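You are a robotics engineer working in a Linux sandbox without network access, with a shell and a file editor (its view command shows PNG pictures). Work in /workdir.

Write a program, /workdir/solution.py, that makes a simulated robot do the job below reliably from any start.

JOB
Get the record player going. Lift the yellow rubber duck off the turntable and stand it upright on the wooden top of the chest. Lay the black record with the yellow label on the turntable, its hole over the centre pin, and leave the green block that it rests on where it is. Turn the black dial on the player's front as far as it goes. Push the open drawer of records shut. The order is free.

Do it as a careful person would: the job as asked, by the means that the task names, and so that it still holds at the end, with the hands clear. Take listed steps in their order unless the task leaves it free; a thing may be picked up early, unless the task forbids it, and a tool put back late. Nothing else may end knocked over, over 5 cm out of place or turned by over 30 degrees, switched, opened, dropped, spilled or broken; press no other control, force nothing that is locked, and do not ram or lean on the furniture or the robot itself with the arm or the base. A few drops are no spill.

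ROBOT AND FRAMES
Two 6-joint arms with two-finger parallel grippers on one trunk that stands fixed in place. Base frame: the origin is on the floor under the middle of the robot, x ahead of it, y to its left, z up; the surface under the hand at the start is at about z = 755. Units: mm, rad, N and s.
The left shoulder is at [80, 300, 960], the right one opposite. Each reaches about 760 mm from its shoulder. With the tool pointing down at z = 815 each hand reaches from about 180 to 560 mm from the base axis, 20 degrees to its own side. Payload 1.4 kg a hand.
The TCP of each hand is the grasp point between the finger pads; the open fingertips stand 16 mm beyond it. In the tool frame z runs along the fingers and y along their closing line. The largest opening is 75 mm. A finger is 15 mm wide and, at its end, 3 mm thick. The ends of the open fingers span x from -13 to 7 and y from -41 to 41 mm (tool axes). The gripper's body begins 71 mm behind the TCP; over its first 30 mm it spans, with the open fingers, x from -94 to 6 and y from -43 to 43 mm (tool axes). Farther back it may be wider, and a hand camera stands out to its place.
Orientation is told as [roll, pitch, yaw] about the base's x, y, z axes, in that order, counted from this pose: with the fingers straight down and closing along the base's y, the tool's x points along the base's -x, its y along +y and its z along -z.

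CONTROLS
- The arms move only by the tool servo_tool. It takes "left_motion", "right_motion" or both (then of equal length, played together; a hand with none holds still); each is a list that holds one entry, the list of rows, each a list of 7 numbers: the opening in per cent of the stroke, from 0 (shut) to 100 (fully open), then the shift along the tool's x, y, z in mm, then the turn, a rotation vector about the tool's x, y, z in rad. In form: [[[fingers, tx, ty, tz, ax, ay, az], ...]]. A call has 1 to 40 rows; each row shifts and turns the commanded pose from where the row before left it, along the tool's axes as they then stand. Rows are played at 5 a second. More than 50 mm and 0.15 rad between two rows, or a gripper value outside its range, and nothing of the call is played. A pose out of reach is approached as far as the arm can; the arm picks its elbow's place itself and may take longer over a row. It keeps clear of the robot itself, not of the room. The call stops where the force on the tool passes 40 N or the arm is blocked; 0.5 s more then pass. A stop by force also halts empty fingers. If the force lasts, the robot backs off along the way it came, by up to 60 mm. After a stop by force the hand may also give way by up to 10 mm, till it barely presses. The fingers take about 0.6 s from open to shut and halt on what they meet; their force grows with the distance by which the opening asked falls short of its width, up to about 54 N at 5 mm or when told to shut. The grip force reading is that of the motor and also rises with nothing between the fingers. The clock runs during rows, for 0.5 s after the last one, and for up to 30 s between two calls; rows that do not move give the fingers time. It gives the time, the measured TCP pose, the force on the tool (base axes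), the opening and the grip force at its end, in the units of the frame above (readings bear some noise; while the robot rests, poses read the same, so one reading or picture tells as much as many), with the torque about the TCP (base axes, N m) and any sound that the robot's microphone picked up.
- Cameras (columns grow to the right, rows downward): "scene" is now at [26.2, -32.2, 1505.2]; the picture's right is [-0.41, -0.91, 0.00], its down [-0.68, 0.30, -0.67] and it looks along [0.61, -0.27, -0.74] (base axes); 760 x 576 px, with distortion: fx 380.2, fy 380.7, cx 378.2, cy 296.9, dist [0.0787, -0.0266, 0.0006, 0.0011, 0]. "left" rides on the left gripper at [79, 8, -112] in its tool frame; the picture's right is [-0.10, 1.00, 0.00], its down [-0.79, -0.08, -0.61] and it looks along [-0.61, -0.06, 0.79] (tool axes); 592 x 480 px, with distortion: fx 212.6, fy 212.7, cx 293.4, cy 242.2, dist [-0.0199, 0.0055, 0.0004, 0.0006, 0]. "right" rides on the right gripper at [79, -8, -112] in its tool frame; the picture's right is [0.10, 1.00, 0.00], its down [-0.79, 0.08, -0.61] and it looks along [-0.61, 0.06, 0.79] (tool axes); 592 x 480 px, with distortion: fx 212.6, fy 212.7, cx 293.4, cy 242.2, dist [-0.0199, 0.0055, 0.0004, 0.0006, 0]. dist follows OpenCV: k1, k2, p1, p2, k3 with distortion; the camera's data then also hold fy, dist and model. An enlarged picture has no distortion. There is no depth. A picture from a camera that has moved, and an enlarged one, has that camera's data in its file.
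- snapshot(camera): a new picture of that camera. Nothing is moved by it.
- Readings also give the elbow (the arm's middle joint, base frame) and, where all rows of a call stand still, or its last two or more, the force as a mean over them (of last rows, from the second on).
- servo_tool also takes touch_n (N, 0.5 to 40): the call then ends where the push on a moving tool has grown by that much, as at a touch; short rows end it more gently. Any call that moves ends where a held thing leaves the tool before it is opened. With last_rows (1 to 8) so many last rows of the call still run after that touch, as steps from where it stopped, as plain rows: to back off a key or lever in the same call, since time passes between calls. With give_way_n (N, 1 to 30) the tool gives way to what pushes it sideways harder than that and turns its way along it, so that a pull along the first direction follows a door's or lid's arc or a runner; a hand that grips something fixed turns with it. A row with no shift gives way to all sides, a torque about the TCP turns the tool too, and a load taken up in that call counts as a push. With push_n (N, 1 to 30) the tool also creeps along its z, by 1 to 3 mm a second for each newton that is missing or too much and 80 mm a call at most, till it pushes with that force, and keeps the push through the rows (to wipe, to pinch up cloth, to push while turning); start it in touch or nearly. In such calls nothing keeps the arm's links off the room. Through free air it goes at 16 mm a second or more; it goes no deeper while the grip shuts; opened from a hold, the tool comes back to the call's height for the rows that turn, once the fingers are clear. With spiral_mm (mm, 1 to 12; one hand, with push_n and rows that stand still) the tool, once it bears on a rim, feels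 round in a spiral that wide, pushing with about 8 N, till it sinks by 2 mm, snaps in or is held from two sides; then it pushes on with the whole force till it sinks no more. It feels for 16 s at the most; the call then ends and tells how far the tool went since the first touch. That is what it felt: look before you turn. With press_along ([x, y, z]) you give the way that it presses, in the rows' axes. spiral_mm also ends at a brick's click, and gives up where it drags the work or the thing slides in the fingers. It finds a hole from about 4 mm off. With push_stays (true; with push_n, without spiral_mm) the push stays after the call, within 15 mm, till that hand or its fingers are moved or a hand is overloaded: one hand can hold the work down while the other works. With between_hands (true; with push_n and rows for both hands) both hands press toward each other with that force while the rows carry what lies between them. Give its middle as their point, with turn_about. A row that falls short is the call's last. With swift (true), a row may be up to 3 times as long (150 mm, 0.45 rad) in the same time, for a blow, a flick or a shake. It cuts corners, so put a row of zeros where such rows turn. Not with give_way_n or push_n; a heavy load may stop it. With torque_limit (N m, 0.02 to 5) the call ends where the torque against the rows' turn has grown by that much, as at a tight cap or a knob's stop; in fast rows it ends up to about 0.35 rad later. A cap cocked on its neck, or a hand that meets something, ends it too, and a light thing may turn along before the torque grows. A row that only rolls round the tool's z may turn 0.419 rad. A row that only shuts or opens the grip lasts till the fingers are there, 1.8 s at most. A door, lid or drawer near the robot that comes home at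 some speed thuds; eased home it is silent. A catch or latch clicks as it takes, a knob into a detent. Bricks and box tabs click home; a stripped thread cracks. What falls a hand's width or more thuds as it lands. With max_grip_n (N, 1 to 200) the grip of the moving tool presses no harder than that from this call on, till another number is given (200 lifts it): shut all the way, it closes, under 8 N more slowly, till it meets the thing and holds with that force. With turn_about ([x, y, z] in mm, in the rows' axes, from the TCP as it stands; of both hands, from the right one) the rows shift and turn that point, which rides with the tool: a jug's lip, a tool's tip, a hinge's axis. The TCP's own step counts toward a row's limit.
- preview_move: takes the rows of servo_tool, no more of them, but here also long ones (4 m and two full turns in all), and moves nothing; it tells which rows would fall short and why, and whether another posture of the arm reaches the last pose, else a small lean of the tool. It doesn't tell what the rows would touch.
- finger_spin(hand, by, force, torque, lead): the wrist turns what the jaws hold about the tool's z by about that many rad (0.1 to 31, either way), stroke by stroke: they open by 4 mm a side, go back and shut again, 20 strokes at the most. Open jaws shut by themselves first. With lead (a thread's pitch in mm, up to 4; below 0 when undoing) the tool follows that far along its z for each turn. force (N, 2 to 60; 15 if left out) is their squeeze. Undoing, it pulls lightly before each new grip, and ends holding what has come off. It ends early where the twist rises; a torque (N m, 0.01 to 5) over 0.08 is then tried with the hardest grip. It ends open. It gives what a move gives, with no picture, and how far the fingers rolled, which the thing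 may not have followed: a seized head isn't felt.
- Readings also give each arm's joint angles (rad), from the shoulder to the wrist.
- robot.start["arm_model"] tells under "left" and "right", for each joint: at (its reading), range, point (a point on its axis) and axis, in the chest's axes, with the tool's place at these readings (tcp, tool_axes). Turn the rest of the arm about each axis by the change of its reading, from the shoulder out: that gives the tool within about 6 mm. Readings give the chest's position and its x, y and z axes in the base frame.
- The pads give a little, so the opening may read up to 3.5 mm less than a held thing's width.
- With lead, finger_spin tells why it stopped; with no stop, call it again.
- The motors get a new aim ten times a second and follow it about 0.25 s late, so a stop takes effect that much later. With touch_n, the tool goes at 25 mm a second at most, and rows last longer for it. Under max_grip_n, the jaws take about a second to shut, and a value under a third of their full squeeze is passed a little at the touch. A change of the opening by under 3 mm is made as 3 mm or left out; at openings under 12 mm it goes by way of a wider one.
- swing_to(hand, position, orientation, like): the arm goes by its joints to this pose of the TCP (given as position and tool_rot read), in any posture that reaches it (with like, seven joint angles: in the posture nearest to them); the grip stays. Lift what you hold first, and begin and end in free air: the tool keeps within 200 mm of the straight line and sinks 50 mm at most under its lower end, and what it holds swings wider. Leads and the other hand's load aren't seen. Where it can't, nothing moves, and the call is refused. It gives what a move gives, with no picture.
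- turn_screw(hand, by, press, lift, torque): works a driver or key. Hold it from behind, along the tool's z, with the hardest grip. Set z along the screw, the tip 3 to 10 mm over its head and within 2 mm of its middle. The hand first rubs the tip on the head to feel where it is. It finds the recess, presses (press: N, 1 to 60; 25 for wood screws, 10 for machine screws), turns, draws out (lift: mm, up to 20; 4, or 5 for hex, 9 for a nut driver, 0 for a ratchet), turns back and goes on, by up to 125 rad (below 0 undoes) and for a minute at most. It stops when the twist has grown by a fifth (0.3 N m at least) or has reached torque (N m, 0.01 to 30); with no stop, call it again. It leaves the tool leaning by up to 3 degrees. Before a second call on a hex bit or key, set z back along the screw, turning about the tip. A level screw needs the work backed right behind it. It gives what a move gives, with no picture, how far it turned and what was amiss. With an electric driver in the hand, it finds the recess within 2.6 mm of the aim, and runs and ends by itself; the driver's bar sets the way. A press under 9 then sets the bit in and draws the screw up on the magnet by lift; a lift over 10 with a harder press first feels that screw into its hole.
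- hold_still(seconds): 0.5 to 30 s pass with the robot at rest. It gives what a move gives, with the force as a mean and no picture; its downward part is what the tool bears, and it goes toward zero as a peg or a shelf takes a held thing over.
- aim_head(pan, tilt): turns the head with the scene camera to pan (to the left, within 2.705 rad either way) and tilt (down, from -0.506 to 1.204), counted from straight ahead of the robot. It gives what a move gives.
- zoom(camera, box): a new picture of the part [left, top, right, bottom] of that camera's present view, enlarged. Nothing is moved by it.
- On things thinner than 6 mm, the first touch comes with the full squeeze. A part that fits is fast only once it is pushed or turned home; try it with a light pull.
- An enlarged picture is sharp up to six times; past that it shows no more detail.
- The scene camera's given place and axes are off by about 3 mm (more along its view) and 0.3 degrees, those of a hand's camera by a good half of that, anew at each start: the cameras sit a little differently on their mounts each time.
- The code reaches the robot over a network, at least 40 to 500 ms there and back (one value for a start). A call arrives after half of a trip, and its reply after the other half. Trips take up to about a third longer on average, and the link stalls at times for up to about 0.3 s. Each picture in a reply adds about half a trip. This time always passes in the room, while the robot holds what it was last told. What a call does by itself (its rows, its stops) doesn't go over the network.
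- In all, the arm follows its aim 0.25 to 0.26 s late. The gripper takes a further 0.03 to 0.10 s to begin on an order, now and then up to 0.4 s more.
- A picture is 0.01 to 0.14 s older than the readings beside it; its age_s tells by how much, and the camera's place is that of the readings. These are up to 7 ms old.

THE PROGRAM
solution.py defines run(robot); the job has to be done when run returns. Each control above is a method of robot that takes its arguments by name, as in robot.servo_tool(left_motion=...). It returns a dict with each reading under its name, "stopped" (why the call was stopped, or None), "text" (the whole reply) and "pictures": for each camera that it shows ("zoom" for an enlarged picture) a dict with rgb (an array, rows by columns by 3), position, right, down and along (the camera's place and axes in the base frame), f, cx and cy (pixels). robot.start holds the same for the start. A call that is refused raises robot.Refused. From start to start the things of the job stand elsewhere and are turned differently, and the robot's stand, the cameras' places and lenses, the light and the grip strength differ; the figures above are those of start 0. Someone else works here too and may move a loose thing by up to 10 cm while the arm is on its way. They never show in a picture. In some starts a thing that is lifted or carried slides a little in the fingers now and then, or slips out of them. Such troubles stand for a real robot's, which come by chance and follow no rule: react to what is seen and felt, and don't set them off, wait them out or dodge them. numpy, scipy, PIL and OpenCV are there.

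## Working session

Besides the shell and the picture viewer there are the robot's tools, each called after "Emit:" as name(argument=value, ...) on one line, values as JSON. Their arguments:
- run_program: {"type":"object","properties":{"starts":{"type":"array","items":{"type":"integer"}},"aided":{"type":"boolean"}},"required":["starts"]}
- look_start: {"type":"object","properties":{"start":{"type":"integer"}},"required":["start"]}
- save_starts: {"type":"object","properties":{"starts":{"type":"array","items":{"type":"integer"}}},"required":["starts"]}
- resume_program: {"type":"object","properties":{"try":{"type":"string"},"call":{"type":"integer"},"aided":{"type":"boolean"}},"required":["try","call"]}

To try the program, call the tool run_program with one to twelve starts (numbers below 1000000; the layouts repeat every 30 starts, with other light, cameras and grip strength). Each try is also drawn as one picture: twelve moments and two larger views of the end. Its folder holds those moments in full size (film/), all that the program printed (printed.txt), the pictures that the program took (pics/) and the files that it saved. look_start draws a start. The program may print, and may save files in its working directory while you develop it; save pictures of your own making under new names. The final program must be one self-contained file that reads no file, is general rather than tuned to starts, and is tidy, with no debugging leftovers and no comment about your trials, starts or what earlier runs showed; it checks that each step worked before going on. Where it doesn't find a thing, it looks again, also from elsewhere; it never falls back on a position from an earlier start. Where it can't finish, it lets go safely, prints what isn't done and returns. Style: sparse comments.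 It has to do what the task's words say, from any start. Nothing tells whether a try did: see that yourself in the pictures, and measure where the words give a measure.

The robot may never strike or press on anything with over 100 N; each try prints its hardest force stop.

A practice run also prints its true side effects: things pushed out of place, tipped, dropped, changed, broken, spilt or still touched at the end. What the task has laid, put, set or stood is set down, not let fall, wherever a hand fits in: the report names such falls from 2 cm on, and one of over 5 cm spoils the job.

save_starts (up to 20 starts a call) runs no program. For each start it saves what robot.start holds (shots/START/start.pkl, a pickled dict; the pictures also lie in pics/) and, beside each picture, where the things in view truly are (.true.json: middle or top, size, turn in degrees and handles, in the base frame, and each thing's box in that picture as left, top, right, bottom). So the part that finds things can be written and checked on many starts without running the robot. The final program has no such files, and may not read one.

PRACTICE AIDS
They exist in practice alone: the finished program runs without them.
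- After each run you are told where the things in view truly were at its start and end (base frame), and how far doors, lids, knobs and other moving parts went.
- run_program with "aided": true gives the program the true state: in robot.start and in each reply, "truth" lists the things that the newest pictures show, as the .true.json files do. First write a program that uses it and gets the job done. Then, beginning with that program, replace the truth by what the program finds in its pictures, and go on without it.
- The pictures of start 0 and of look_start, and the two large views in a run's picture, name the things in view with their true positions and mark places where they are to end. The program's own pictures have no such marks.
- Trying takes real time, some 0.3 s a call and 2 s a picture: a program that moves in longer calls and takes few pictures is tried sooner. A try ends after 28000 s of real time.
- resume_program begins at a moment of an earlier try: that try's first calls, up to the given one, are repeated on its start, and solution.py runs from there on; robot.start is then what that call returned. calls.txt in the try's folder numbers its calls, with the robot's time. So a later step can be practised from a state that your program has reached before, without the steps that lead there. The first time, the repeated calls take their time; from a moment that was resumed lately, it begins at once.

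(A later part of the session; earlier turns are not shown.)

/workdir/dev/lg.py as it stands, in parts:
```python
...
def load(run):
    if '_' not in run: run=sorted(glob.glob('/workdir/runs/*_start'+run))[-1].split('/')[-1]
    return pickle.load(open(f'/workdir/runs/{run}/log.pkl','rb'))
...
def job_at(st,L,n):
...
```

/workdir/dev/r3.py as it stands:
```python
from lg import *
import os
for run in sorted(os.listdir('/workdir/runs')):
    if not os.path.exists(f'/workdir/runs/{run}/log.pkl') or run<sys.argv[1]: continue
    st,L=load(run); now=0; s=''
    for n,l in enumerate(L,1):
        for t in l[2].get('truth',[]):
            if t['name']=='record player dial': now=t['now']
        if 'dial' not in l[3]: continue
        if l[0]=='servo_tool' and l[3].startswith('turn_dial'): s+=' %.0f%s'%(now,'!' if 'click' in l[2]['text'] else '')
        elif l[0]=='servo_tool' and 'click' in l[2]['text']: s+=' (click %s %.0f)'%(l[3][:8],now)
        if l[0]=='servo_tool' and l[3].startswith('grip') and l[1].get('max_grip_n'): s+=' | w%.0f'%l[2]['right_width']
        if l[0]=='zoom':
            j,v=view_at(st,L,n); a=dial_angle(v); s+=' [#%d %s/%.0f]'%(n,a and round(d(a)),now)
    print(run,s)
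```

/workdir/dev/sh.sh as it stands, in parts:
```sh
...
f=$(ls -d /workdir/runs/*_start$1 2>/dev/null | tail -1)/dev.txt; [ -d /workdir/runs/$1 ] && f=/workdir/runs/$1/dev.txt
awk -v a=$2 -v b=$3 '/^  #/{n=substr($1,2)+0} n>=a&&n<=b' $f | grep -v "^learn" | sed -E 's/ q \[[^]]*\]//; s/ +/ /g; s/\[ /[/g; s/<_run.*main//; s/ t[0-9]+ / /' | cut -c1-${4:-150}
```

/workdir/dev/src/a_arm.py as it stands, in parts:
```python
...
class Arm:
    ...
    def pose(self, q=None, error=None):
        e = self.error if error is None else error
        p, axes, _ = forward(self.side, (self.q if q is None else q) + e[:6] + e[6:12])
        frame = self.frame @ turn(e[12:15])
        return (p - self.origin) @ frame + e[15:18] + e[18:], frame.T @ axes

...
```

Emit:
run_program(starts=[36,38,42,43,44,46,47,50,52,58,61,77], aided=true)

```text
start 36: the program ran to its end; ended at 292 s after 137 calls; force stops 0; side effects: none; picture: runs/013_start36/film.png
truly, at the start (base frame, mm): rubber duck middle [725.0, -4.0, 875.0], turned 122.0 degrees; music chest top top [640.0, -248.0, 753.0], turned -132.0 degrees; valse record middle [478.0, -252.0, 814.0], turned -42.0 degrees; turntable top [749.0, -38.0, 837.0], turned -132.0 degrees; record player dial middle [544.0, -49.0, 793.0], turned to 0.0 degrees (shut 0.0, open 60.0); records drawer middle [696.0, -9.0, 625.0], slid to 70.0 (shut 0.0, open 299.0); block of soap middle [478.0, -252.0, 783.0], turned -42.0 degrees; cards drawer middle [461.0, -378.0, 625.0], slid to 0.0 (shut 0.0, open 299.0); tone arm middle [669.0, -174.0, 868.0], turned to -13.6 degrees (shut -14.0, open 0.0); tone arm pivot middle [710.0, -210.0, 852.0], turned to 0.0 degrees (shut 0.0, open 36.0); record player cord middle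 [785.0, -313.0, 770.0]; record player middle [723.0, -68.0, 795.0], turned -132.0 degrees; record player plug middle [801.0, -392.0, 853.0], turned -132.0 degrees; maps drawer middle [461.0, -378.0, 473.0], slid to 0.0 (shut 0.0, open 299.0); tango record middle [596.0, -48.0, 588.0], turned -34.0 degrees; turntable middle [749.0, -38.0, 832.0], turned to -0.0 degrees (shut 0.0, open 360.0)
truly, at the end (base frame, mm): rubber duck middle [663.0, -384.0, 791.0], turned 157.0 degrees; music chest top top [640.0, -248.0, 753.0], turned -132.0 degrees; valse record middle [750.0, -39.0, 838.0], turned 115.0 degrees; turntable top [749.0, -38.0, 837.0], turned 38.0 degrees; record player dial middle [544.0, -49.0, 793.0], turned to 60.0 degrees (shut 0.0, open 60.0); records drawer middle [748.0, -56.0, 625.0], slid to -0.0 (shut 0.0, open 299.0); block of soap middle [478.0, -252.0, 783.0], turned -42.0 degrees; record player plug middle [801.0, -392.0, 853.0], turned -132.0 degrees; tone arm pivot middle [710.0, -210.0, 852.0], turned to 0.0 degrees (shut 0.0, open 36.0); tone arm middle [669.0, -174.0, 868.0], turned to -13.7 degrees (shut -14.0, open 0.0); record player cord middle [785.0, -313.0, 770.0]; cards drawer middle [461.0, -378.0, 625.0], slid to 0.0 (shut 0.0, open 299.0); record player middle [723.0, -68.0, 795.0], turned -132.0 degrees; turntable middle [749.0, -38.0, 832.0], turned to 5950.7 degrees (shut 0.0, open 360.0)
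truly, parts that move: record player dial turns from 0 (shut) to 60 (open) degrees: 0 at the start, 0 to 60 on the way, 60 at the end; records drawer slides from 0 (shut) to 299 (open) mm: 70 at the start, -0 to 70 on the way, -0 at the end; cards drawer slides from 0 (shut) to 299 (open) mm: 0 at the start, 0 to 0 on the way, 0 at the end; tone arm turns from -14 (shut) to 0 (open) degrees: -13.6 at the start, -13.7 to -13.6 on the way, -13.7 at the end; tone arm pivot turns from 0 (shut) to 36 (open) degrees: 0 at the start, 0 to 0 on the way, 0 at the end; maps drawer slides from 0 (shut) to 299 (open) mm: 0 at the start, 0 to 0 on the way, 0 at the end; turntable turns from 0 (shut) to 360 (open) degrees: -0 at the start, -32.3 to 5950.7 on the way, 5950.7 at the end; candles drawer slides from 0 (shut) to 299 (open) mm: 0 at the start, 0 to 0 on the way, 0 at the end
Done.

start 38: the program ran to its end; ended at 536 s after 205 calls; force stops 0; side effects: none; picture: runs/013_start38/film.png
truly, at the start (base frame, mm): rubber duck middle [708.0, -84.0, 872.0], turned 108.0 degrees; music chest top top [633.0, -265.0, 750.0], turned -132.0 degrees; valse record middle [472.0, -268.0, 811.0], turned -42.0 degrees; turntable top [743.0, -55.0, 834.0], turned -132.0 degrees; record player dial middle [538.0, -66.0, 790.0], turned to 0.0 degrees (shut 0.0, open 60.0); records drawer middle [690.0, -26.0, 622.0], slid to 70.0 (shut 0.0, open 299.0); block of soap middle [472.0, -268.0, 780.0], turned -42.0 degrees; cards drawer middle [454.0, -395.0, 622.0], slid to 0.0 (shut 0.0, open 299.0); tone arm middle [662.0, -191.0, 865.0], turned to -13.6 degrees (shut -14.0, open 0.0); tone arm pivot middle [703.0, -227.0, 849.0], turned to 0.0 degrees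 (shut 0.0, open 36.0); record player middle [716.0, -85.0, 793.0], turned -132.0 degrees; record player cord middle [778.0, -330.0, 767.0]; record player plug middle [794.0, -409.0, 850.0], turned -132.0 degrees; tango record middle [590.0, -64.0, 586.0], turned -34.0 degrees; turntable middle [743.0, -55.0, 829.0], turned to -0.0 degrees (shut 0.0, open 360.0); maps drawer middle [454.0, -395.0, 470.0], slid to 0.0 (shut 0.0, open 299.0)
truly, at the end (base frame, mm): rubber duck middle [683.0, -393.0, 788.0], turned -172.0 degrees; music chest top top [633.0, -265.0, 750.0], turned -132.0 degrees; valse record middle [743.0, -55.0, 835.0], turned 163.0 degrees; turntable top [743.0, -55.0, 834.0], turned -178.0 degrees; record player dial middle [538.0, -66.0, 790.0], turned to 60.0 degrees (shut 0.0, open 60.0); records drawer middle [742.0, -73.0, 622.0], slid to -0.0 (shut 0.0, open 299.0); block of soap middle [472.0, -268.0, 780.0], turned -42.0 degrees; record player plug middle [794.0, -409.0, 850.0], turned -132.0 degrees; tone arm pivot middle [703.0, -227.0, 849.0], turned to 0.0 degrees (shut 0.0, open 36.0); tone arm middle [662.0, -191.0, 865.0], turned to -13.7 degrees (shut -14.0, open 0.0); record player cord middle [778.0, -330.0, 767.0]; cards drawer middle [454.0, -395.0, 622.0], slid to 0.0 (shut 0.0, open 299.0); record player middle [716.0, -85.0, 793.0], turned -132.0 degrees; turntable middle [743.0, -55.0, 829.0], turned to 5445.8 degrees (shut 0.0, open 360.0)
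truly, parts that move: record player dial turns from 0 (shut) to 60 (open) degrees: 0 at the start, 0 to 60 on the way, 60 at the end; records drawer slides from 0 (shut) to 299 (open) mm: 70 at the start, -0 to 70 on the way, -0 at the end; cards drawer slides from 0 (shut) to 299 (open) mm: 0 at the start, 0 to 0 on the way, 0 at the end; tone arm turns from -14 (shut) to 0 (open) degrees: -13.6 at the start, -13.7 to -13.6 on the way, -13.7 at the end; tone arm pivot turns from 0 (shut) to 36 (open) degrees: 0 at the start, 0 to 0 on the way, 0 at the end; turntable turns from 0 (shut) to 360 (open) degrees: -0 at the start, -44.6 to 5445.8 on the way, 5445.8 at the end; maps drawer slides from 0 (shut) to 299 (open) mm: 0 at the start, 0 to 0 on the way, 0 at the end; candles drawer slides from 0 (shut) to 299 (open) mm: 0 at the start, 0 to 0 on the way, 0 at the end
Hitch: the fingers missed the duck.
Done.

start 42: the program ran to its end; ended at 512 s after 188 calls; force stops 0; side effects: none; picture: runs/013_start42/film.png
truly, at the start (base frame, mm): rubber duck middle [772.0, -92.0, 887.0], turned -95.0 degrees; music chest top top [648.0, -270.0, 765.0], turned -131.0 degrees; valse record middle [487.0, -277.0, 826.0], turned -41.0 degrees; turntable top [754.0, -57.0, 849.0], turned -131.0 degrees; record player dial middle [549.0, -73.0, 805.0], turned to 0.0 degrees (shut 0.0, open 60.0); records drawer middle [700.0, -30.0, 636.0], slid to 70.0 (shut 0.0, open 299.0); block of soap middle [487.0, -277.0, 795.0], turned -41.0 degrees; cards drawer middle [472.0, -403.0, 636.0], slid to 0.0 (shut 0.0, open 299.0); tone arm middle [676.0, -195.0, 879.0], turned to -13.6 degrees (shut -14.0, open 0.0); tone arm pivot middle [718.0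, -230.0, 864.0], turned to 0.0 degrees (shut 0.0, open 36.0); record player middle [728.0, -88.0, 807.0], turned -131.0 degrees; record player cord middle [795.0, -331.0, 782.0]; tango record middle [601.0, -70.0, 600.0], turned -33.0 degrees; maps drawer middle [472.0, -403.0, 484.0], slid to 0.0 (shut 0.0, open 299.0); record player plug middle [813.0, -410.0, 865.0], turned -131.0 degrees; turntable middle [754.0, -57.0, 843.0], turned to 0.0 degrees (shut 0.0, open 360.0)
truly, at the end (base frame, mm): rubber duck middle [640.0, -397.0, 802.0], turned -77.0 degrees; music chest top top [648.0, -270.0, 765.0], turned -131.0 degrees; valse record middle [754.0, -57.0, 850.0], turned -92.0 degrees; turntable top [754.0, -57.0, 849.0], turned 144.0 degrees; record player dial middle [549.0, -73.0, 805.0], turned to 60.0 degrees (shut 0.0, open 60.0); records drawer middle [753.0, -75.0, 636.0], slid to -0.0 (shut 0.0, open 299.0); tone arm middle [676.0, -195.0, 879.0], turned to -13.7 degrees (shut -14.0, open 0.0); tone arm pivot middle [718.0, -230.0, 864.0], turned to 0.0 degrees (shut 0.0, open 36.0); turntable middle [754.0, -57.0, 843.0], turned to 5485.5 degrees (shut 0.0, open 360.0); block of soap middle [487.0, -277.0, 795.0], turned -41.0 degrees; record player middle [728.0, -88.0, 807.0], turned -131.0 degrees
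truly, parts that move: record player dial turns from 0 (shut) to 60 (open) degrees: 0 at the start, 0 to 60 on the way, 60 at the end; records drawer slides from 0 (shut) to 299 (open) mm: 70 at the start, -0 to 70 on the way, -0 at the end; cards drawer slides from 0 (shut) to 299 (open) mm: 0 at the start, 0 to 0 on the way, 0 at the end; tone arm turns from -14 (shut) to 0 (open) degrees: -13.6 at the start, -13.7 to -13.6 on the way, -13.7 at the end; tone arm pivot turns from 0 (shut) to 36 (open) degrees: 0 at the start, 0 to 0 on the way, 0 at the end; maps drawer slides from 0 (shut) to 299 (open) mm: 0 at the start, 0 to 0 on the way, 0 at the end; turntable turns from 0 (shut) to 360 (open) degrees: 0 at the start, -0.2 to 5485.5 on the way, 5485.5 at the end; candles drawer slides from 0 (shut) to 299 (open) mm: 0 at the start, 0 to 0 on the way, 0 at the end
Done.

start 43: the program ran to its end; ended at 508 s after 185 calls; force stops 0; side effects: none; picture: runs/013_start43/film.png
truly, at the start (base frame, mm): rubber duck middle [784.0, -55.0, 878.0], turned -134.0 degrees; music chest top top [648.0, -291.0, 756.0], turned -132.0 degrees; valse record middle [487.0, -294.0, 817.0], turned -42.0 degrees; turntable top [759.0, -82.0, 840.0], turned -132.0 degrees; record player dial middle [554.0, -92.0, 796.0], turned to 0.0 degrees (shut 0.0, open 60.0); records drawer middle [706.0, -52.0, 628.0], slid to 70.0 (shut 0.0, open 299.0); block of soap middle [487.0, -294.0, 786.0], turned -42.0 degrees; tone arm middle [678.0, -218.0, 870.0], turned to -13.6 degrees (shut -14.0, open 0.0); cards drawer middle [469.0, -421.0, 628.0], slid to 0.0 (shut 0.0, open 299.0); tone arm pivot middle [719.0, -254.0, 855.0], turned to 0.0 degrees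 (shut 0.0, open 36.0); record player middle [732.0, -111.0, 798.0], turned -132.0 degrees; tango record middle [606.0, -91.0, 591.0], turned -34.0 degrees; record player cord middle [793.0, -357.0, 773.0]; turntable middle [759.0, -82.0, 835.0], turned to -0.0 degrees (shut 0.0, open 360.0); record player plug middle [809.0, -436.0, 856.0], turned -132.0 degrees; maps drawer middle [469.0, -421.0, 476.0], slid to 0.0 (shut 0.0, open 299.0)
truly, at the end (base frame, mm): rubber duck middle [654.0, -422.0, 794.0], turned -123.0 degrees; music chest top top [648.0, -291.0, 756.0], turned -132.0 degrees; valse record middle [759.0, -82.0, 841.0], turned -170.0 degrees; turntable top [759.0, -82.0, 840.0], turned 75.0 degrees; record player dial middle [554.0, -92.0, 796.0], turned to 60.0 degrees (shut 0.0, open 60.0); records drawer middle [758.0, -99.0, 628.0], slid to -0.0 (shut 0.0, open 299.0); tone arm middle [678.0, -218.0, 871.0], turned to -13.7 degrees (shut -14.0, open 0.0); tone arm pivot middle [719.0, -254.0, 855.0], turned to 0.0 degrees (shut 0.0, open 36.0)
truly, parts that move: record player dial turns from 0 (shut) to 60 (open) degrees: 0 at the start, 0 to 60 on the way, 60 at the end; records drawer slides from 0 (shut) to 299 (open) mm: 70 at the start, -0 to 70 on the way, -0 at the end; tone arm turns from -14 (shut) to 0 (open) degrees: -13.6 at the start, -13.7 to -13.6 on the way, -13.7 at the end; cards drawer slides from 0 (shut) to 299 (open) mm: 0 at the start, 0 to 0 on the way, 0 at the end; tone arm pivot turns from 0 (shut) to 36 (open) degrees: 0 at the start, 0 to 0 on the way, 0 at the end; turntable turns from 0 (shut) to 360 (open) degrees: -0 at the start, -0 to 9424.1 on the way, 9424.1 at the end; maps drawer slides from 0 (shut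) to 299 (open) mm: 0 at the start, 0 to 0 on the way, 0 at the end; candles drawer slides from 0 (shut) to 299 (open) mm: 0 at the start, 0 to 0 on the way, 0 at the end
Done.

start 44: the program ran to its end; ended at 348 s after 170 calls; force stops 0; side effects: none; picture: runs/013_start44/film.png
truly, at the start (base frame, mm): rubber duck middle [761.0, -158.0, 881.0], turned -177.0 degrees; valse record middle [440.0, -324.0, 820.0], turned -46.0 degrees; turntable top [726.0, -130.0, 843.0], turned -136.0 degrees; record player dial middle [520.0, -126.0, 799.0], turned to 0.0 degrees (shut 0.0, open 60.0); records drawer middle [674.0, -97.0, 631.0], slid to 70.0 (shut 0.0, open 299.0); block of soap middle [440.0, -324.0, 789.0], turned -46.0 degrees; tone arm middle [636.0, -260.0, 874.0], turned to -13.6 degrees (shut -14.0, open 0.0); tone arm pivot middle [674.0, -299.0, 858.0], turned to 0.0 degrees (shut 0.0, open 36.0); cards drawer middle [413.0, -448.0, 631.0], slid to 0.0 (shut 0.0, open 299.0); record player middle [697.0, -158.0, 802.0], turned -136.0 degrees; turntable middle [726.0, -130.0, 838.0], turned to 0.0 degrees (shut 0.0, open 360.0); record player cord middle [741.0, -406.0, 776.0]; tango record middle [572.0, -128.0, 595.0], turned -38.0 degrees; record player plug middle [752.0, -487.0, 859.0], turned -136.0 degrees; java record middle [704.0, -265.0, 595.0], turned 150.0 degrees; maps drawer middle [413.0, -448.0, 479.0], slid to 0.0 (shut 0.0, open 299.0)
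truly, at the end (base frame, mm): rubber duck middle [603.0, -470.0, 797.0], turned -148.0 degrees; music chest top top [601.0, -332.0, 760.0], turned -136.0 degrees; valse record middle [725.0, -129.0, 844.0], turned -26.0 degrees; turntable top [726.0, -130.0, 843.0], turned -127.0 degrees; record player dial middle [520.0, -126.0, 799.0], turned to 60.0 degrees (shut 0.0, open 60.0); records drawer middle [723.0, -147.0, 631.0], slid to -0.0 (shut 0.0, open 299.0)
truly, parts that move: record player dial turns from 0 (shut) to 60 (open) degrees: 0 at the start, 0 to 60 on the way, 60 at the end; records drawer slides from 0 (shut) to 299 (open) mm: 70 at the start, 0 to 70 on the way, -0 at the end; tone arm turns from -14 (shut) to 0 (open) degrees: -13.6 at the start, -13.7 to -13.6 on the way, -13.7 at the end; tone arm pivot turns from 0 (shut) to 36 (open) degrees: 0 at the start, 0 to 0 on the way, 0 at the end; cards drawer slides from 0 (shut) to 299 (open) mm: 0 at the start, 0 to 0 on the way, 0 at the end; turntable turns from 0 (shut) to 360 (open) degrees: 0 at the start, -4.5 to 5670 on the way, 5670 at the end; maps drawer slides from 0 (shut) to 299 (open) mm: 0 at the start, 0 to 0 on the way, 0 at the end; candles drawer slides from 0 (shut) to 299 (open) mm: 0 at the start, 0 to 0 on the way, 0 at the end
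Hitch: the duck is not in sight.
Hitch: the duck is not in sight.
Not done: the duck does not stand on the chest.

start 46: the program ran to its end; ended at 218 s after 117 calls; force stops 0; side effects: none; picture: runs/013_start46/film.png
truly, at the start (base frame, mm): rubber duck middle [728.0, -205.0, 879.0], turned -39.0 degrees; valse record middle [448.0, -325.0, 818.0], turned -51.0 degrees; turntable top [751.0, -159.0, 841.0], turned -141.0 degrees; record player dial middle [547.0, -136.0, 797.0], turned to 0.0 degrees (shut 0.0, open 60.0); records drawer middle [703.0, -122.0, 629.0], slid to 70.0 (shut 0.0, open 299.0); block of soap middle [448.0, -325.0, 787.0], turned -51.0 degrees; tone arm middle [649.0, -280.0, 871.0], turned to -13.6 degrees (shut -14.0, open 0.0); tone arm pivot middle [683.0, -323.0, 856.0], turned to 0.0 degrees (shut 0.0, open 36.0); cards drawer middle [410.0, -446.0, 629.0], slid to 0.0 (shut 0.0, open 299.0); record player middle [720.0, -184.0, 799.0], turned -141.0 degrees; turntable middle [751.0, -159.0, 836.0], turned to 0.0 degrees (shut 0.0, open 360.0); tango record middle [598.0, -143.0, 592.0], turned -43.0 degrees; record player plug middle [743.0, -517.0, 857.0], turned -141.0 degrees; maps drawer middle [410.0, -446.0, 477.0], slid to 0.0 (shut 0.0, open 299.0); java record middle [716.0, -292.0, 592.0], turned 145.0 degrees
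truly, at the end (base frame, mm): rubber duck middle [543.0, -482.0, 795.0], turned -18.0 degrees; music chest top top [608.0, -348.0, 757.0], turned -141.0 degrees; valse record middle [751.0, -160.0, 842.0], turned 96.0 degrees; turntable top [751.0, -159.0, 841.0], turned -15.0 degrees; record player dial middle [547.0, -136.0, 797.0], turned to 60.0 degrees (shut 0.0, open 60.0); records drawer middle [747.0, -177.0, 629.0], slid to -0.0 (shut 0.0, open 299.0); record player plug middle [743.0, -517.0, 857.0], turned -141.0 degrees; block of soap middle [448.0, -325.0, 787.0], turned -51.0 degrees; tone arm pivot middle [683.0, -323.0, 856.0], turned to 0.0 degrees (shut 0.0, open 36.0); tone arm middle [649.0, -280.0, 872.0], turned to -13.7 degrees (shut -14.0, open 0.0); record player cord middle [740.0, -436.0, 774.0]; cards drawer middle [410.0, -446.0, 629.0], slid to 0.0 (shut 0.0, open 299.0)
truly, parts that move: record player dial turns from 0 (shut) to 60 (open) degrees: 0 at the start, 0 to 60 on the way, 60 at the end; records drawer slides from 0 (shut) to 299 (open) mm: 70 at the start, 0 to 70 on the way, -0 at the end; tone arm turns from -14 (shut) to 0 (open) degrees: -13.6 at the start, -13.7 to -13.6 on the way, -13.7 at the end; tone arm pivot turns from 0 (shut) to 36 (open) degrees: 0 at the start, 0 to 0 on the way, 0 at the end; cards drawer slides from 0 (shut) to 299 (open) mm: 0 at the start, 0 to 0 on the way, 0 at the end; turntable turns from 0 (shut) to 360 (open) degrees: 0 at the start, -0.2 to 2482.9 on the way, 2482.9 at the end; maps drawer slides from 0 (shut) to 299 (open) mm: 0 at the start, 0 to 0 on the way, 0 at the end; candles drawer slides from 0 (shut) to 299 (open) mm: 0 at the start, 0 to 0 on the way, 0 at the end
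Done.

start 47: the program ran to its end; ended at 235 s after 125 calls; force stops 0; side effects: none; picture: runs/013_start47/film.png
truly, at the start (base frame, mm): rubber duck middle [753.0, -29.0, 879.0], turned 56.0 degrees; music chest top top [682.0, -243.0, 757.0], turned -130.0 degrees; valse record middle [521.0, -250.0, 818.0], turned -40.0 degrees; turntable top [787.0, -30.0, 841.0], turned -130.0 degrees; record player dial middle [582.0, -46.0, 797.0], turned to 0.0 degrees (shut 0.0, open 60.0); records drawer middle [733.0, -2.0, 628.0], slid to 70.0 (shut 0.0, open 299.0); block of soap middle [521.0, -250.0, 787.0], turned -40.0 degrees; cards drawer middle [506.0, -377.0, 628.0], slid to 0.0 (shut 0.0, open 299.0); tone arm middle [710.0, -168.0, 871.0], turned to -13.6 degrees (shut -14.0, open 0.0); tone arm pivot middle [751.0, -203.0, 856.0], turned to 0.0 degrees (shut 0.0, open 36.0); maps drawer middle [506.0, -377.0, 476.0], slid to 0.0 (shut 0.0, open 299.0); record player middle [761.0, -61.0, 799.0], turned -130.0 degrees; record player cord middle [829.0, -304.0, 774.0]
truly, at the end (base frame, mm): rubber duck middle [675.0, -385.0, 794.0], turned 54.0 degrees; music chest top top [682.0, -243.0, 757.0], turned -130.0 degrees; valse record middle [787.0, -30.0, 842.0], turned -65.0 degrees; turntable top [787.0, -30.0, 841.0], turned -91.0 degrees; record player dial middle [582.0, -46.0, 797.0], turned to 60.0 degrees (shut 0.0, open 60.0); records drawer middle [786.0, -48.0, 628.0], slid to -0.0 (shut 0.0, open 299.0); block of soap middle [521.0, -250.0, 787.0], turned -40.0 degrees; cards drawer middle [506.0, -377.0, 628.0], slid to 0.0 (shut 0.0, open 299.0); tone arm middle [710.0, -168.0, 871.0], turned to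 -13.7 degrees (shut -14.0, open 0.0); tone arm pivot middle [751.0, -203.0, 856.0], turned to 0.0 degrees (shut 0.0, open 36.0); record player plug middle [847.0, -383.0, 857.0], turned -130.0 degrees; record player cord middle [829.0, -304.0, 774.0]; record player middle [761.0, -61.0, 799.0], turned -130.0 degrees
truly, parts that move: record player dial turns from 0 (shut) to 60 (open) degrees: 0 at the start, 0 to 60 on the way, 60 at the end; records drawer slides from 0 (shut) to 299 (open) mm: 70 at the start, 0 to 70 on the way, -0 at the end; cards drawer slides from 0 (shut) to 299 (open) mm: 0 at the start, 0 to 0 on the way, 0 at the end; tone arm turns from -14 (shut) to 0 (open) degrees: -13.6 at the start, -13.7 to -13.6 on the way, -13.7 at the end; tone arm pivot turns from 0 (shut) to 36 (open) degrees: 0 at the start, 0 to 0 on the way, 0 at the end; maps drawer slides from 0 (shut) to 299 (open) mm: 0 at the start, 0 to 0 on the way, 0 at the end; turntable turns from 0 (shut) to 360 (open) degrees: -0 at the start, -1.9 to 2304.9 on the way, 2304.9 at the end; candles drawer slides from 0 (shut) to 299 (open) mm: 0 at the start, 0 to 0 on the way, 0 at the end
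Done.

start 50: the program ran to its end; ended at 255 s after 114 calls; force stops 0; side effects: none; picture: runs/013_start50/film.png
truly, at the start (base frame, mm): rubber duck middle [709.0, -110.0, 887.0], turned 50.0 degrees; music chest top top [652.0, -320.0, 766.0], turned -132.0 degrees; valse record middle [491.0, -322.0, 827.0], turned -42.0 degrees; turntable top [764.0, -111.0, 850.0], turned -132.0 degrees; record player dial middle [559.0, -120.0, 806.0], turned to 0.0 degrees (shut 0.0, open 60.0); records drawer middle [711.0, -82.0, 637.0], slid to 70.0 (shut 0.0, open 299.0); block of soap middle [491.0, -322.0, 796.0], turned -42.0 degrees; tone arm middle [682.0, -247.0, 880.0], turned to -13.6 degrees (shut -14.0, open 0.0); cards drawer middle [472.0, -448.0, 637.0], slid to 0.0 (shut 0.0, open 299.0); tone arm pivot middle [723.0, -283.0, 865.0], turned to 0.0 degrees (shut 0.0, open 36.0); record player middle [737.0, -141.0, 808.0], turned -132.0 degrees; tango record middle [611.0, -119.0, 601.0], turned -34.0 degrees; turntable middle [764.0, -111.0, 844.0], turned to -0.0 degrees (shut 0.0, open 360.0); record player cord middle [796.0, -387.0, 783.0]; maps drawer middle [472.0, -448.0, 485.0], slid to 0.0 (shut 0.0, open 299.0); record player plug middle [812.0, -466.0, 866.0], turned -132.0 degrees
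truly, at the end (base frame, mm): rubber duck middle [652.0, -457.0, 803.0], turned 37.0 degrees; music chest top top [652.0, -320.0, 766.0], turned -132.0 degrees; valse record middle [764.0, -112.0, 851.0], turned 89.0 degrees; turntable top [764.0, -111.0, 850.0], turned -32.0 degrees; record player dial middle [559.0, -120.0, 806.0], turned to 60.0 degrees (shut 0.0, open 60.0); records drawer middle [763.0, -129.0, 637.0], slid to -0.0 (shut 0.0, open 299.0); block of soap middle [491.0, -322.0, 796.0], turned -42.0 degrees; cards drawer middle [472.0, -448.0, 637.0], slid to 0.0 (shut 0.0, open 299.0); record player plug middle [812.0, -466.0, 866.0], turned -132.0 degrees; tone arm pivot middle [723.0, -283.0, 865.0], turned to 0.0 degrees (shut 0.0, open 36.0); tone arm middle [682.0, -247.0, 880.0], turned to -13.7 degrees (shut -14.0, open 0.0); record player cord middle [796.0, -387.0, 783.0]
truly, parts that move: record player dial turns from 0 (shut) to 60 (open) degrees: 0 at the start, 0 to 60 on the way, 60 at the end; records drawer slides from 0 (shut) to 299 (open) mm: 70 at the start, -0 to 70 on the way, -0 at the end; tone arm turns from -14 (shut) to 0 (open) degrees: -13.6 at the start, -13.7 to -13.6 on the way, -13.7 at the end; cards drawer slides from 0 (shut) to 299 (open) mm: 0 at the start, 0 to 0 on the way, 0 at the end; tone arm pivot turns from 0 (shut) to 36 (open) degrees: 0 at the start, 0 to 0 on the way, 0 at the end; turntable turns from 0 (shut) to 360 (open) degrees: -0 at the start, -0 to 2671.3 on the way, 2671.3 at the end; maps drawer slides from 0 (shut) to 299 (open) mm: 0 at the start, 0 to 0 on the way, 0 at the end; candles drawer slides from 0 (shut) to 299 (open) mm: 0 at the start, 0 to 0 on the way, 0 at the end
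Done.

start 52: the program ran to its end; ended at 238 s after 124 calls; force stops 0; side effects: none; picture: runs/013_start52/film.png
truly, at the start (base frame, mm): rubber duck middle [736.0, -123.0, 881.0], turned 138.0 degrees; music chest top top [639.0, -277.0, 759.0], turned -136.0 degrees; valse record middle [478.0, -267.0, 820.0], turned -46.0 degrees; turntable top [765.0, -76.0, 843.0], turned -136.0 degrees; record player dial middle [560.0, -71.0, 799.0], turned to 0.0 degrees (shut 0.0, open 60.0); records drawer middle [714.0, -43.0, 631.0], slid to 70.0 (shut 0.0, open 299.0); block of soap middle [478.0, -267.0, 789.0], turned -46.0 degrees; cards drawer middle [450.0, -392.0, 631.0], slid to 0.0 (shut 0.0, open 299.0); tone arm middle [674.0, -205.0, 874.0], turned to -13.6 degrees (shut -14.0, open 0.0); tone arm pivot middle [712.0, -244.0, 858.0], turned to 0.0 degrees (shut 0.0, open 36.0); record player cord middle [778.0, -353.0, 776.0]; record player middle [736.0, -104.0, 802.0], turned -136.0 degrees; record player plug middle [788.0, -433.0, 859.0], turned -136.0 degrees; maps drawer middle [450.0, -392.0, 479.0], slid to 0.0 (shut 0.0, open 299.0); tango record middle [612.0, -73.0, 595.0], turned -38.0 degrees; turntable middle [765.0, -76.0, 838.0], turned to -0.0 degrees (shut 0.0, open 360.0)
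truly, at the end (base frame, mm): rubber duck middle [637.0, -436.0, 797.0], turned 140.0 degrees; music chest top top [639.0, -277.0, 759.0], turned -136.0 degrees; valse record middle [766.0, -76.0, 844.0], turned 126.0 degrees; turntable top [765.0, -76.0, 843.0], turned 15.0 degrees; record player dial middle [560.0, -71.0, 799.0], turned to 60.0 degrees (shut 0.0, open 60.0); records drawer middle [763.0, -93.0, 631.0], slid to 0.0 (shut 0.0, open 299.0); block of soap middle [478.0, -267.0, 789.0], turned -46.0 degrees; record player plug middle [788.0, -433.0, 859.0], turned -136.0 degrees; cards drawer middle [450.0, -392.0, 631.0], slid to 0.0 (shut 0.0, open 299.0); record player cord middle [778.0, -353.0, 776.0]; tone arm pivot middle [712.0, -244.0, 858.0], turned to 0.0 degrees (shut 0.0, open 36.0); tone arm middle [674.0, -205.0, 874.0], turned to -13.7 degrees (shut -14.0, open 0.0)
truly, parts that move: record player dial turns from 0 (shut) to 60 (open) degrees: 0 at the start, 0 to 60 on the way, 60 at the end; records drawer slides from 0 (shut) to 299 (open) mm: 70 at the start, 0 to 70 on the way, 0 at the end; cards drawer slides from 0 (shut) to 299 (open) mm: 0 at the start, 0 to 0 on the way, 0 at the end; tone arm turns from -14 (shut) to 0 (open) degrees: -13.6 at the start, -13.7 to -13.6 on the way, -13.7 at the end; tone arm pivot turns from 0 (shut) to 36 (open) degrees: 0 at the start, 0 to 0 on the way, 0 at the end; maps drawer slides from 0 (shut) to 299 (open) mm: 0 at the start, 0 to 0 on the way, 0 at the end; turntable turns from 0 (shut) to 360 (open) degrees: -0 at the start, -0.7 to 2243.7 on the way, 2243.7 at the end; candles drawer slides from 0 (shut) to 299 (open) mm: 0 at the start, 0 to 0 on the way, 0 at the end
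Done.

start 58: the program ran to its end; ended at 517 s after 179 calls; force stops 0; side effects: none; picture: runs/013_start58/film.png
truly, at the start (base frame, mm): rubber duck middle [749.0, -84.0, 874.0], turned -16.0 degrees; music chest top top [631.0, -254.0, 752.0], turned -134.0 degrees; valse record middle [470.0, -250.0, 813.0], turned -44.0 degrees; turntable top [750.0, -48.0, 836.0], turned -134.0 degrees; record player dial middle [544.0, -51.0, 792.0], turned to 0.0 degrees (shut 0.0, open 60.0); records drawer middle [698.0, -17.0, 624.0], slid to 70.0 (shut 0.0, open 299.0); block of soap middle [470.0, -250.0, 782.0], turned -44.0 degrees; cards drawer middle [447.0, -376.0, 624.0], slid to 0.0 (shut 0.0, open 299.0); tone arm middle [663.0, -181.0, 867.0], turned to -13.6 degrees (shut -14.0, open 0.0); tone arm pivot middle [703.0, -219.0, 851.0], turned to 0.0 degrees (shut 0.0, open 36.0); record player cord middle [773.0, -325.0, 769.0]; record player plug middle [786.0, -404.0, 852.0], turned -134.0 degrees; record player middle [722.0, -77.0, 795.0], turned -134.0 degrees; maps drawer middle [447.0, -376.0, 472.0], slid to 0.0 (shut 0.0, open 299.0); tango record middle [596.0, -51.0, 588.0], turned -36.0 degrees; turntable middle [750.0, -48.0, 831.0], turned to 0.0 degrees (shut 0.0, open 360.0)
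truly, at the end (base frame, mm): rubber duck middle [599.0, -378.0, 790.0], turned -8.0 degrees; music chest top top [631.0, -254.0, 752.0], turned -134.0 degrees; valse record middle [750.0, -49.0, 837.0], turned 103.0 degrees; turntable top [750.0, -48.0, 836.0], turned -3.0 degrees; record player dial middle [544.0, -51.0, 792.0], turned to 60.0 degrees (shut 0.0, open 60.0); records drawer middle [748.0, -66.0, 624.0], slid to -0.0 (shut 0.0, open 299.0); block of soap middle [470.0, -250.0, 782.0], turned -44.0 degrees; record player plug middle [786.0, -404.0, 852.0], turned -134.0 degrees; tone arm pivot middle [703.0, -219.0, 851.0], turned to 0.0 degrees (shut 0.0, open 36.0); tone arm middle [663.0, -181.0, 867.0], turned to -13.7 degrees (shut -14.0, open 0.0); record player cord middle [773.0, -325.0, 769.0]; cards drawer middle [447.0, -376.0, 624.0], slid to 0.0 (shut 0.0, open 299.0); record player middle [722.0, -77.0, 795.0], turned -134.0 degrees; turntable middle [750.0, -48.0, 831.0], turned to 5989.1 degrees (shut 0.0, open 360.0)
truly, parts that move: record player dial turns from 0 (shut) to 60 (open) degrees: 0 at the start, 0 to 60 on the way, 60 at the end; records drawer slides from 0 (shut) to 299 (open) mm: 70 at the start, -0 to 70 on the way, -0 at the end; cards drawer slides from 0 (shut) to 299 (open) mm: 0 at the start, 0 to 0 on the way, 0 at the end; tone arm turns from -14 (shut) to 0 (open) degrees: -13.6 at the start, -13.7 to -13.6 on the way, -13.7 at the end; tone arm pivot turns from 0 (shut) to 36 (open) degrees: 0 at the start, 0 to 0 on the way, 0 at the end; maps drawer slides from 0 (shut) to 299 (open) mm: 0 at the start, 0 to 0 on the way, 0 at the end; turntable turns from 0 (shut) to 360 (open) degrees: 0 at the start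, -2.3 to 5989.1 on the way, 5989.1 at the end; candles drawer slides from 0 (shut) to 299 (open) mm: 0 at the start, 0 to 0 on the way, 0 at the end
Done.

start 61: the program ran to its end; ended at 258 s after 134 calls; force stops 0; side effects: none; picture: runs/013_start61/film.png
truly, at the start (base frame, mm): rubber duck middle [726.0, -78.0, 874.0], turned -13.0 degrees; music chest top top [634.0, -245.0, 752.0], turned -134.0 degrees; valse record middle [473.0, -241.0, 813.0], turned -44.0 degrees; turntable top [754.0, -40.0, 836.0], turned -134.0 degrees; record player dial middle [548.0, -42.0, 792.0], turned to 0.0 degrees (shut 0.0, open 60.0); records drawer middle [702.0, -8.0, 624.0], slid to 70.0 (shut 0.0, open 299.0); block of soap middle [473.0, -241.0, 782.0], turned -44.0 degrees
truly, at the end (base frame, mm): rubber duck middle [592.0, -393.0, 790.0], turned 0.0 degrees; music chest top top [634.0, -245.0, 752.0], turned -134.0 degrees; valse record middle [753.0, -40.0, 837.0], turned -41.0 degrees; turntable top [754.0, -40.0, 836.0], turned -62.0 degrees; record player dial middle [548.0, -42.0, 792.0], turned to 60.0 degrees (shut 0.0, open 60.0); records drawer middle [752.0, -57.0, 624.0], slid to -0.0 (shut 0.0, open 299.0); tone arm middle [667.0, -172.0, 867.0], turned to -13.7 degrees (shut -14.0, open 0.0); tone arm pivot middle [706.0, -210.0, 851.0], turned to 0.0 degrees (shut 0.0, open 36.0)
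truly, parts that move: record player dial turns from 0 (shut) to 60 (open) degrees: 0 at the start, 0 to 60 on the way, 60 at the end; records drawer slides from 0 (shut) to 299 (open) mm: 70 at the start, 0 to 70 on the way, -0 at the end; tone arm turns from -14 (shut) to 0 (open) degrees: -13.6 at the start, -13.7 to -13.6 on the way, -13.7 at the end; cards drawer slides from 0 (shut) to 299 (open) mm: 0 at the start, 0 to 0 on the way, 0 at the end; tone arm pivot turns from 0 (shut) to 36 (open) degrees: 0 at the start, 0 to 0 on the way, 0 at the end; turntable turns from 0 (shut) to 360 (open) degrees: -0 at the start, -1 to 7754.5 on the way, 7754.5 at the end; candles drawer slides from 0 (shut) to 299 (open) mm: 0 at the start, 0 to 0 on the way, 0 at the end; batteries drawer slides from 0 (shut) to 299 (open) mm: 0 at the start, 0 to 0 on the way, 0 at the end
Done.

start 77: the program ran to its end; ended at 222 s after 126 calls; force stops 0; side effects: none; picture: runs/013_start77/film.png
truly, at the start (base frame, mm): rubber duck middle [753.0, -29.0, 879.0], turned 56.0 degrees; music chest top top [682.0, -243.0, 757.0], turned -130.0 degrees; valse record middle [521.0, -250.0, 818.0], turned -40.0 degrees; turntable top [787.0, -30.0, 841.0], turned -130.0 degrees; record player dial middle [582.0, -46.0, 797.0], turned to 0.0 degrees (shut 0.0, open 60.0); records drawer middle [733.0, -2.0, 628.0], slid to 70.0 (shut 0.0, open 299.0); block of soap middle [521.0, -250.0, 787.0], turned -40.0 degrees; cards drawer middle [506.0, -377.0, 628.0], slid to 0.0 (shut 0.0, open 299.0); tone arm middle [710.0, -168.0, 871.0], turned to -13.6 degrees (shut -14.0, open 0.0); tone arm pivot middle [751.0, -203.0, 856.0], turned to 0.0 degrees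 (shut 0.0, open 36.0); maps drawer middle [506.0, -377.0, 476.0], slid to 0.0 (shut 0.0, open 299.0); record player cord middle [829.0, -304.0, 774.0]; record player middle [761.0, -61.0, 799.0], turned -130.0 degrees
truly, at the end (base frame, mm): rubber duck middle [674.0, -384.0, 794.0], turned 48.0 degrees; music chest top top [682.0, -243.0, 757.0], turned -130.0 degrees; valse record middle [786.0, -30.0, 842.0], turned -76.0 degrees; turntable top [787.0, -30.0, 841.0], turned -107.0 degrees; record player dial middle [582.0, -46.0, 797.0], turned to 60.0 degrees (shut 0.0, open 60.0); records drawer middle [786.0, -48.0, 628.0], slid to -0.0 (shut 0.0, open 299.0); tone arm middle [710.0, -168.0, 871.0], turned to -13.7 degrees (shut -14.0, open 0.0); tone arm pivot middle [751.0, -203.0, 856.0], turned to 0.0 degrees (shut 0.0, open 36.0); block of soap middle [521.0, -250.0, 787.0], turned -40.0 degrees
truly, parts that move: record player dial turns from 0 (shut) to 60 (open) degrees: 0 at the start, 0 to 60 on the way, 60 at the end; records drawer slides from 0 (shut) to 299 (open) mm: 70 at the start, -0 to 70 on the way, -0 at the end; cards drawer slides from 0 (shut) to 299 (open) mm: 0 at the start, 0 to 0 on the way, 0 at the end; tone arm turns from -14 (shut) to 0 (open) degrees: -13.6 at the start, -13.7 to -13.6 on the way, -13.7 at the end; tone arm pivot turns from 0 (shut) to 36 (open) degrees: 0 at the start, 0 to 0 on the way, 0 at the end; maps drawer slides from 0 (shut) to 299 (open) mm: 0 at the start, 0 to 0 on the way, 0 at the end; turntable turns from 0 (shut) to 360 (open) degrees: -0 at the start, -0 to 2261.1 on the way, 2261.1 at the end; candles drawer slides from 0 (shut) to 299 (open) mm: 0 at the start, 0 to 0 on the way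, 0 at the end
Done.
```

```bash
cd /workdir/dev; grep -n -B26 -A8 "Hitch" ../runs/013_start38/dev.txt | grep -v learn | sed -E 's/ q \[[^]]*\]//; s/ +/ /g; s/\[ /[/g; s/<_run.*main//' | cut -c1-170; python r3.py 013
```

```text
167-find_label 0.95 [339.5 -58.8 60.3] n [0. -0.1] 
168-find_duck 0.85 [46.6 -10.3 84.6] 206 
169- #94 zoom scene scan<survey<pick_duck<move_duc 
170-fit_duck 0.90 [45.9 -9.2 85. ] 229 
171-survey duck [45.9 -9.2 85. ] 229 record [339.5 -58.8 60.3] n [0. -0.1] drawer 0.0 [1.8s]
172- #95 t339 grip<pick_duck<move_duck 1 p [266.7 73.6 305.1] F [-2 2 0] T [-2 4 5] w 75.0 0 
173-best the duck 10
174- #96 t343 go<reach_for_duck<pick_duck<mo 12 p [61.2 -88.6 204.7] F [12 -2 -1] T [-4 0 12] w 75.0 0 
175-go [61.2 -85.1 202.9] az 111 pitch 23 yz 22.0 
176- #97 snapshot right sight_player<sight_duck<reach_ 
177-fit_player 84/121 [-0.1 -0.3 -0.1] [1.7 1. 0.4] strain 1 
178-fit_player 88/122 [-0.3 -0.3 -0. ] [1.8 1.3 1.2] strain 0 
180-fit_duck 0.88 [45.9 -10.5 84.3] 236 
181-best the duck 9
182- #98 t346 line<reach_for_duck<pick_duck< 3 p [53.9 -61.7 173. ] F [9 -4 0] T [0 -3 -9] w 75.0 0 
183- #99 t347 settle<line<reach_for_duck<pic 1 p [52.2 -62.4 170.2] F [7 -2 -1] T [-6 0 0] w 75.0 0 
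184- #100 snapshot right sight_player<sight_duck<reach_ 
185-fit_player 99/146 [-0.1 0.1 0. ] [-0.1 -0.1 1.1] strain 0 
186-fit_player 102/145 [-0.3 0.1 0.1] [0.3 -0. 1.7] strain 0 
188-fit_duck 0.87 [45.9 -11.1 83.9] 236 
189- #101 t349 line<reach_for_duck<pick_duck< 6 p [36.8 -23.7 144.6] F [15 -6 2] T [4 5 3] w 75.0 0 
190- #102 t350 settle<line<reach_for_duck<pic 1 p [35.2 -23. 145.5] F [8 -4 2] T [-3 -3 0] w 75.0 0 
191- #103 t351 settle<line<reach_for_duck<pic 1 p [35.9 -23. 139. ] F [-1 0 2] T [4 5 -1] w 75.0 0 
192- #104 t356 grip<pick_duck<move_duck 1 p [39.2 -24.5 126.7] F [2 0 2] T [1 1 -3] w 0.0 10 
193:Hitch: the fingers missed the duck.
194- #105 t358 back_off<recover 6 p [41.4 -71.4 121.9] F [-9 2 -2] T [-1 -11 8] w 0.0 10 
195- #106 t363 park<survey 21 p [264. 74.8 310.7] F [-4 3 1] T [5 6 -6] w 0.0 9 
196- #107 snapshot scene scan<survey TRUE duck [35 31 122] y-88 t0
197- #108 zoom scene scan<survey 
198-fit_player 287/319 [-0. 0. 0.] [-0. -0. -0.] strain 0 
199-find_label 0.82 [338.7 -58.7 61.7] n [0. -0.2] 
200- #109 zoom scene scan<survey 
201-find_label 0.96 [339.6 -58.9 60.4] n [0. -0.1] 
013_start36  [#116 -3/0] | w26 60! 60 [#132 60/60]
013_start38  [#183 -2/0] | w26 60! [#200 61/60]
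013_start42  [#165 0/0] | w25 60! 60 [#183 63/60]
013_start43  [#156 1/0] | w25 60! [#168 50/60] [#180 60/60]
013_start44  [#141 2/0] | w25 60! 60 [#155 58/60]
013_start46  [#100 -1/0] | w26 60! 60 [#112 61/60]
013_start47  [#102 -2/0] | w26 60! 60 [#120 60/60]
013_start50  [#96 -1/0] | w25 60! [#109 56/60]
013_start52  [#104 0.0/0] | w26 60! 60 [#119 63/60]
013_start58  [#162 0.0/0] | w26 60! 60 [#174 60/60]
013_start61  [#104 0/0] | w26 60! [#117 47/60] [#129 58/60]
013_start77  [#103 -2/0] | w26 60! 60 [#121 60/60]
```

```bash
cd /workdir/dev; cat > r6.py <<'E'
from lg import *
st,L=load(sys.argv[1]); a,b=int(sys.argv[2]),int(sys.argv[3]); name=sys.argv[4]
for n in range(a,b+1):
    l=L[n-1]; S=l[4]; o=l[2]
    T=[t for t in o.get('truth',[]) if name in t['name'] and 'centre' in t and 'tilt' in t]
    s=''
    if 'right_width' in o:
        j=job_at(st,L,n); p,A=j.arm.pose(); s='t%.1f p %s pitch %.0f q %s w %.1f'%(o['time_s'],p,d(np.arcsin(-A[2,2])),np.round(j.arm.q*1000).astype(int),o['right_width'])
    print(n,l[3][:18],s,[((np.array(t['centre'])-S['origin'])@S['frame'],t['yaw'],t['tilt']) for t in T][:1],[x for x in o['text'].split('\n') if not x.startswith(('left','right_','chest','head ','time_s','right joints'))] if 'right_width' in o else '')
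E
python r6.py 38 98 105 duck; grep -E "helpful|^survey|platter" ../runs/013_start38/dev.txt | cut -c1-60
```

```text
98 line<reach_for_duc t345.8 p [ 53.9 -61.7 173. ] pitch 23 q [ 562  920 1080  136 2417  819] w 75.0 [(array([ 46. ,  -6.8, 122.9]), 106.0, 0)] []
99 settle<line<reach_ t346.7 p [ 52.2 -62.4 170.2] pitch 23 q [ 565  930 1075  129 2421  817] w 75.0 [(array([ 46. ,  -6.8, 122.9]), 106.0, 0)] []
100 sight_player<sight  [(array([ 46. ,  -6.8, 122.9]), 106.0, 0)] 
101 line<reach_for_duc t349.4 p [ 36.8 -23.7 144.6] pitch 23 q [ 508 1093  880  119 2374  771] w 75.0 [(array([ 40. ,  -0.1, 122.9]), 113.0, 0)] []
102 settle<line<reach_ t350.3 p [ 35.2 -23.  145.5] pitch 22 q [ 508 1100  867  120 2374  773] w 75.0 [(array([ 38.6,   0. , 122.9]), 113.0, 0)] []
103 settle<line<reach_ t351.2 p [ 35.9 -23.  139. ] pitch 23 q [ 508 1108  873  113 2375  775] w 75.0 [(array([ 34.9,   8.8, 123.9]), 126.0, 3)] []
104 grip<pick_duck<mov t355.7 p [ 39.2 -24.5 126.7] pitch 24 q [ 508 1122  873  133 2374  782] w 0.0 [(array([ 36.4,  32.7, 122.9]), 140.0, 0)] []
105 back_off<recover t357.6 p [ 41.4 -71.4 121.9] pitch 24 q [ 588 1052 1011  122 2443  845] w 0.0 [(array([ 36.4,  32.7, 122.9]), 140.0, 0)] []
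survey duck [46.4 -7.8 85. ] 231 record [339.8 -59.4  61.1] 
survey duck [46.3 -7.9 85. ] 231 record [339.7 -59.4  61.2] 
helpful_turn -60 [26.1s]
best the platter 33
survey duck [46.3 -8.1 85. ] 230 record [339.7 -59.4  61.2] 
helpful_turn -60 [27.3s]
best the platter 33
survey duck [46.4 -7.7 85. ] 231 record [339.7 -59.5  61.2] 
helpful_turn -60 [26.5s]
best the platter 33
survey duck [46.3 -8.3 85. ] 230 record [339.7 -59.4  61.2] 
helpful_turn -60 [27.0s]
best the platter 33
survey duck [46.3 -8.3 85. ] 230 record [339.7 -59.5  61.2] 
helpful_turn -60 [23.8s]
best the platter 33
survey duck [45.9 -9.2 85. ] 229 record [339.5 -58.8  60.3] 
survey duck [36.3 30.1 84.8] 263 record [339.6 -58.9  60.4] 
helpful_turn 0 [2.4s]
survey duck [292.5 178.4   0.7] -31 record [339.5 -58.8  60.
survey duck [292.5 178.4   0.7] -31 record [-0.1  0.3 85. ] 
survey duck [292.8 178.4   0.7] -31 record [-0.9  0.4 85. ] 
```

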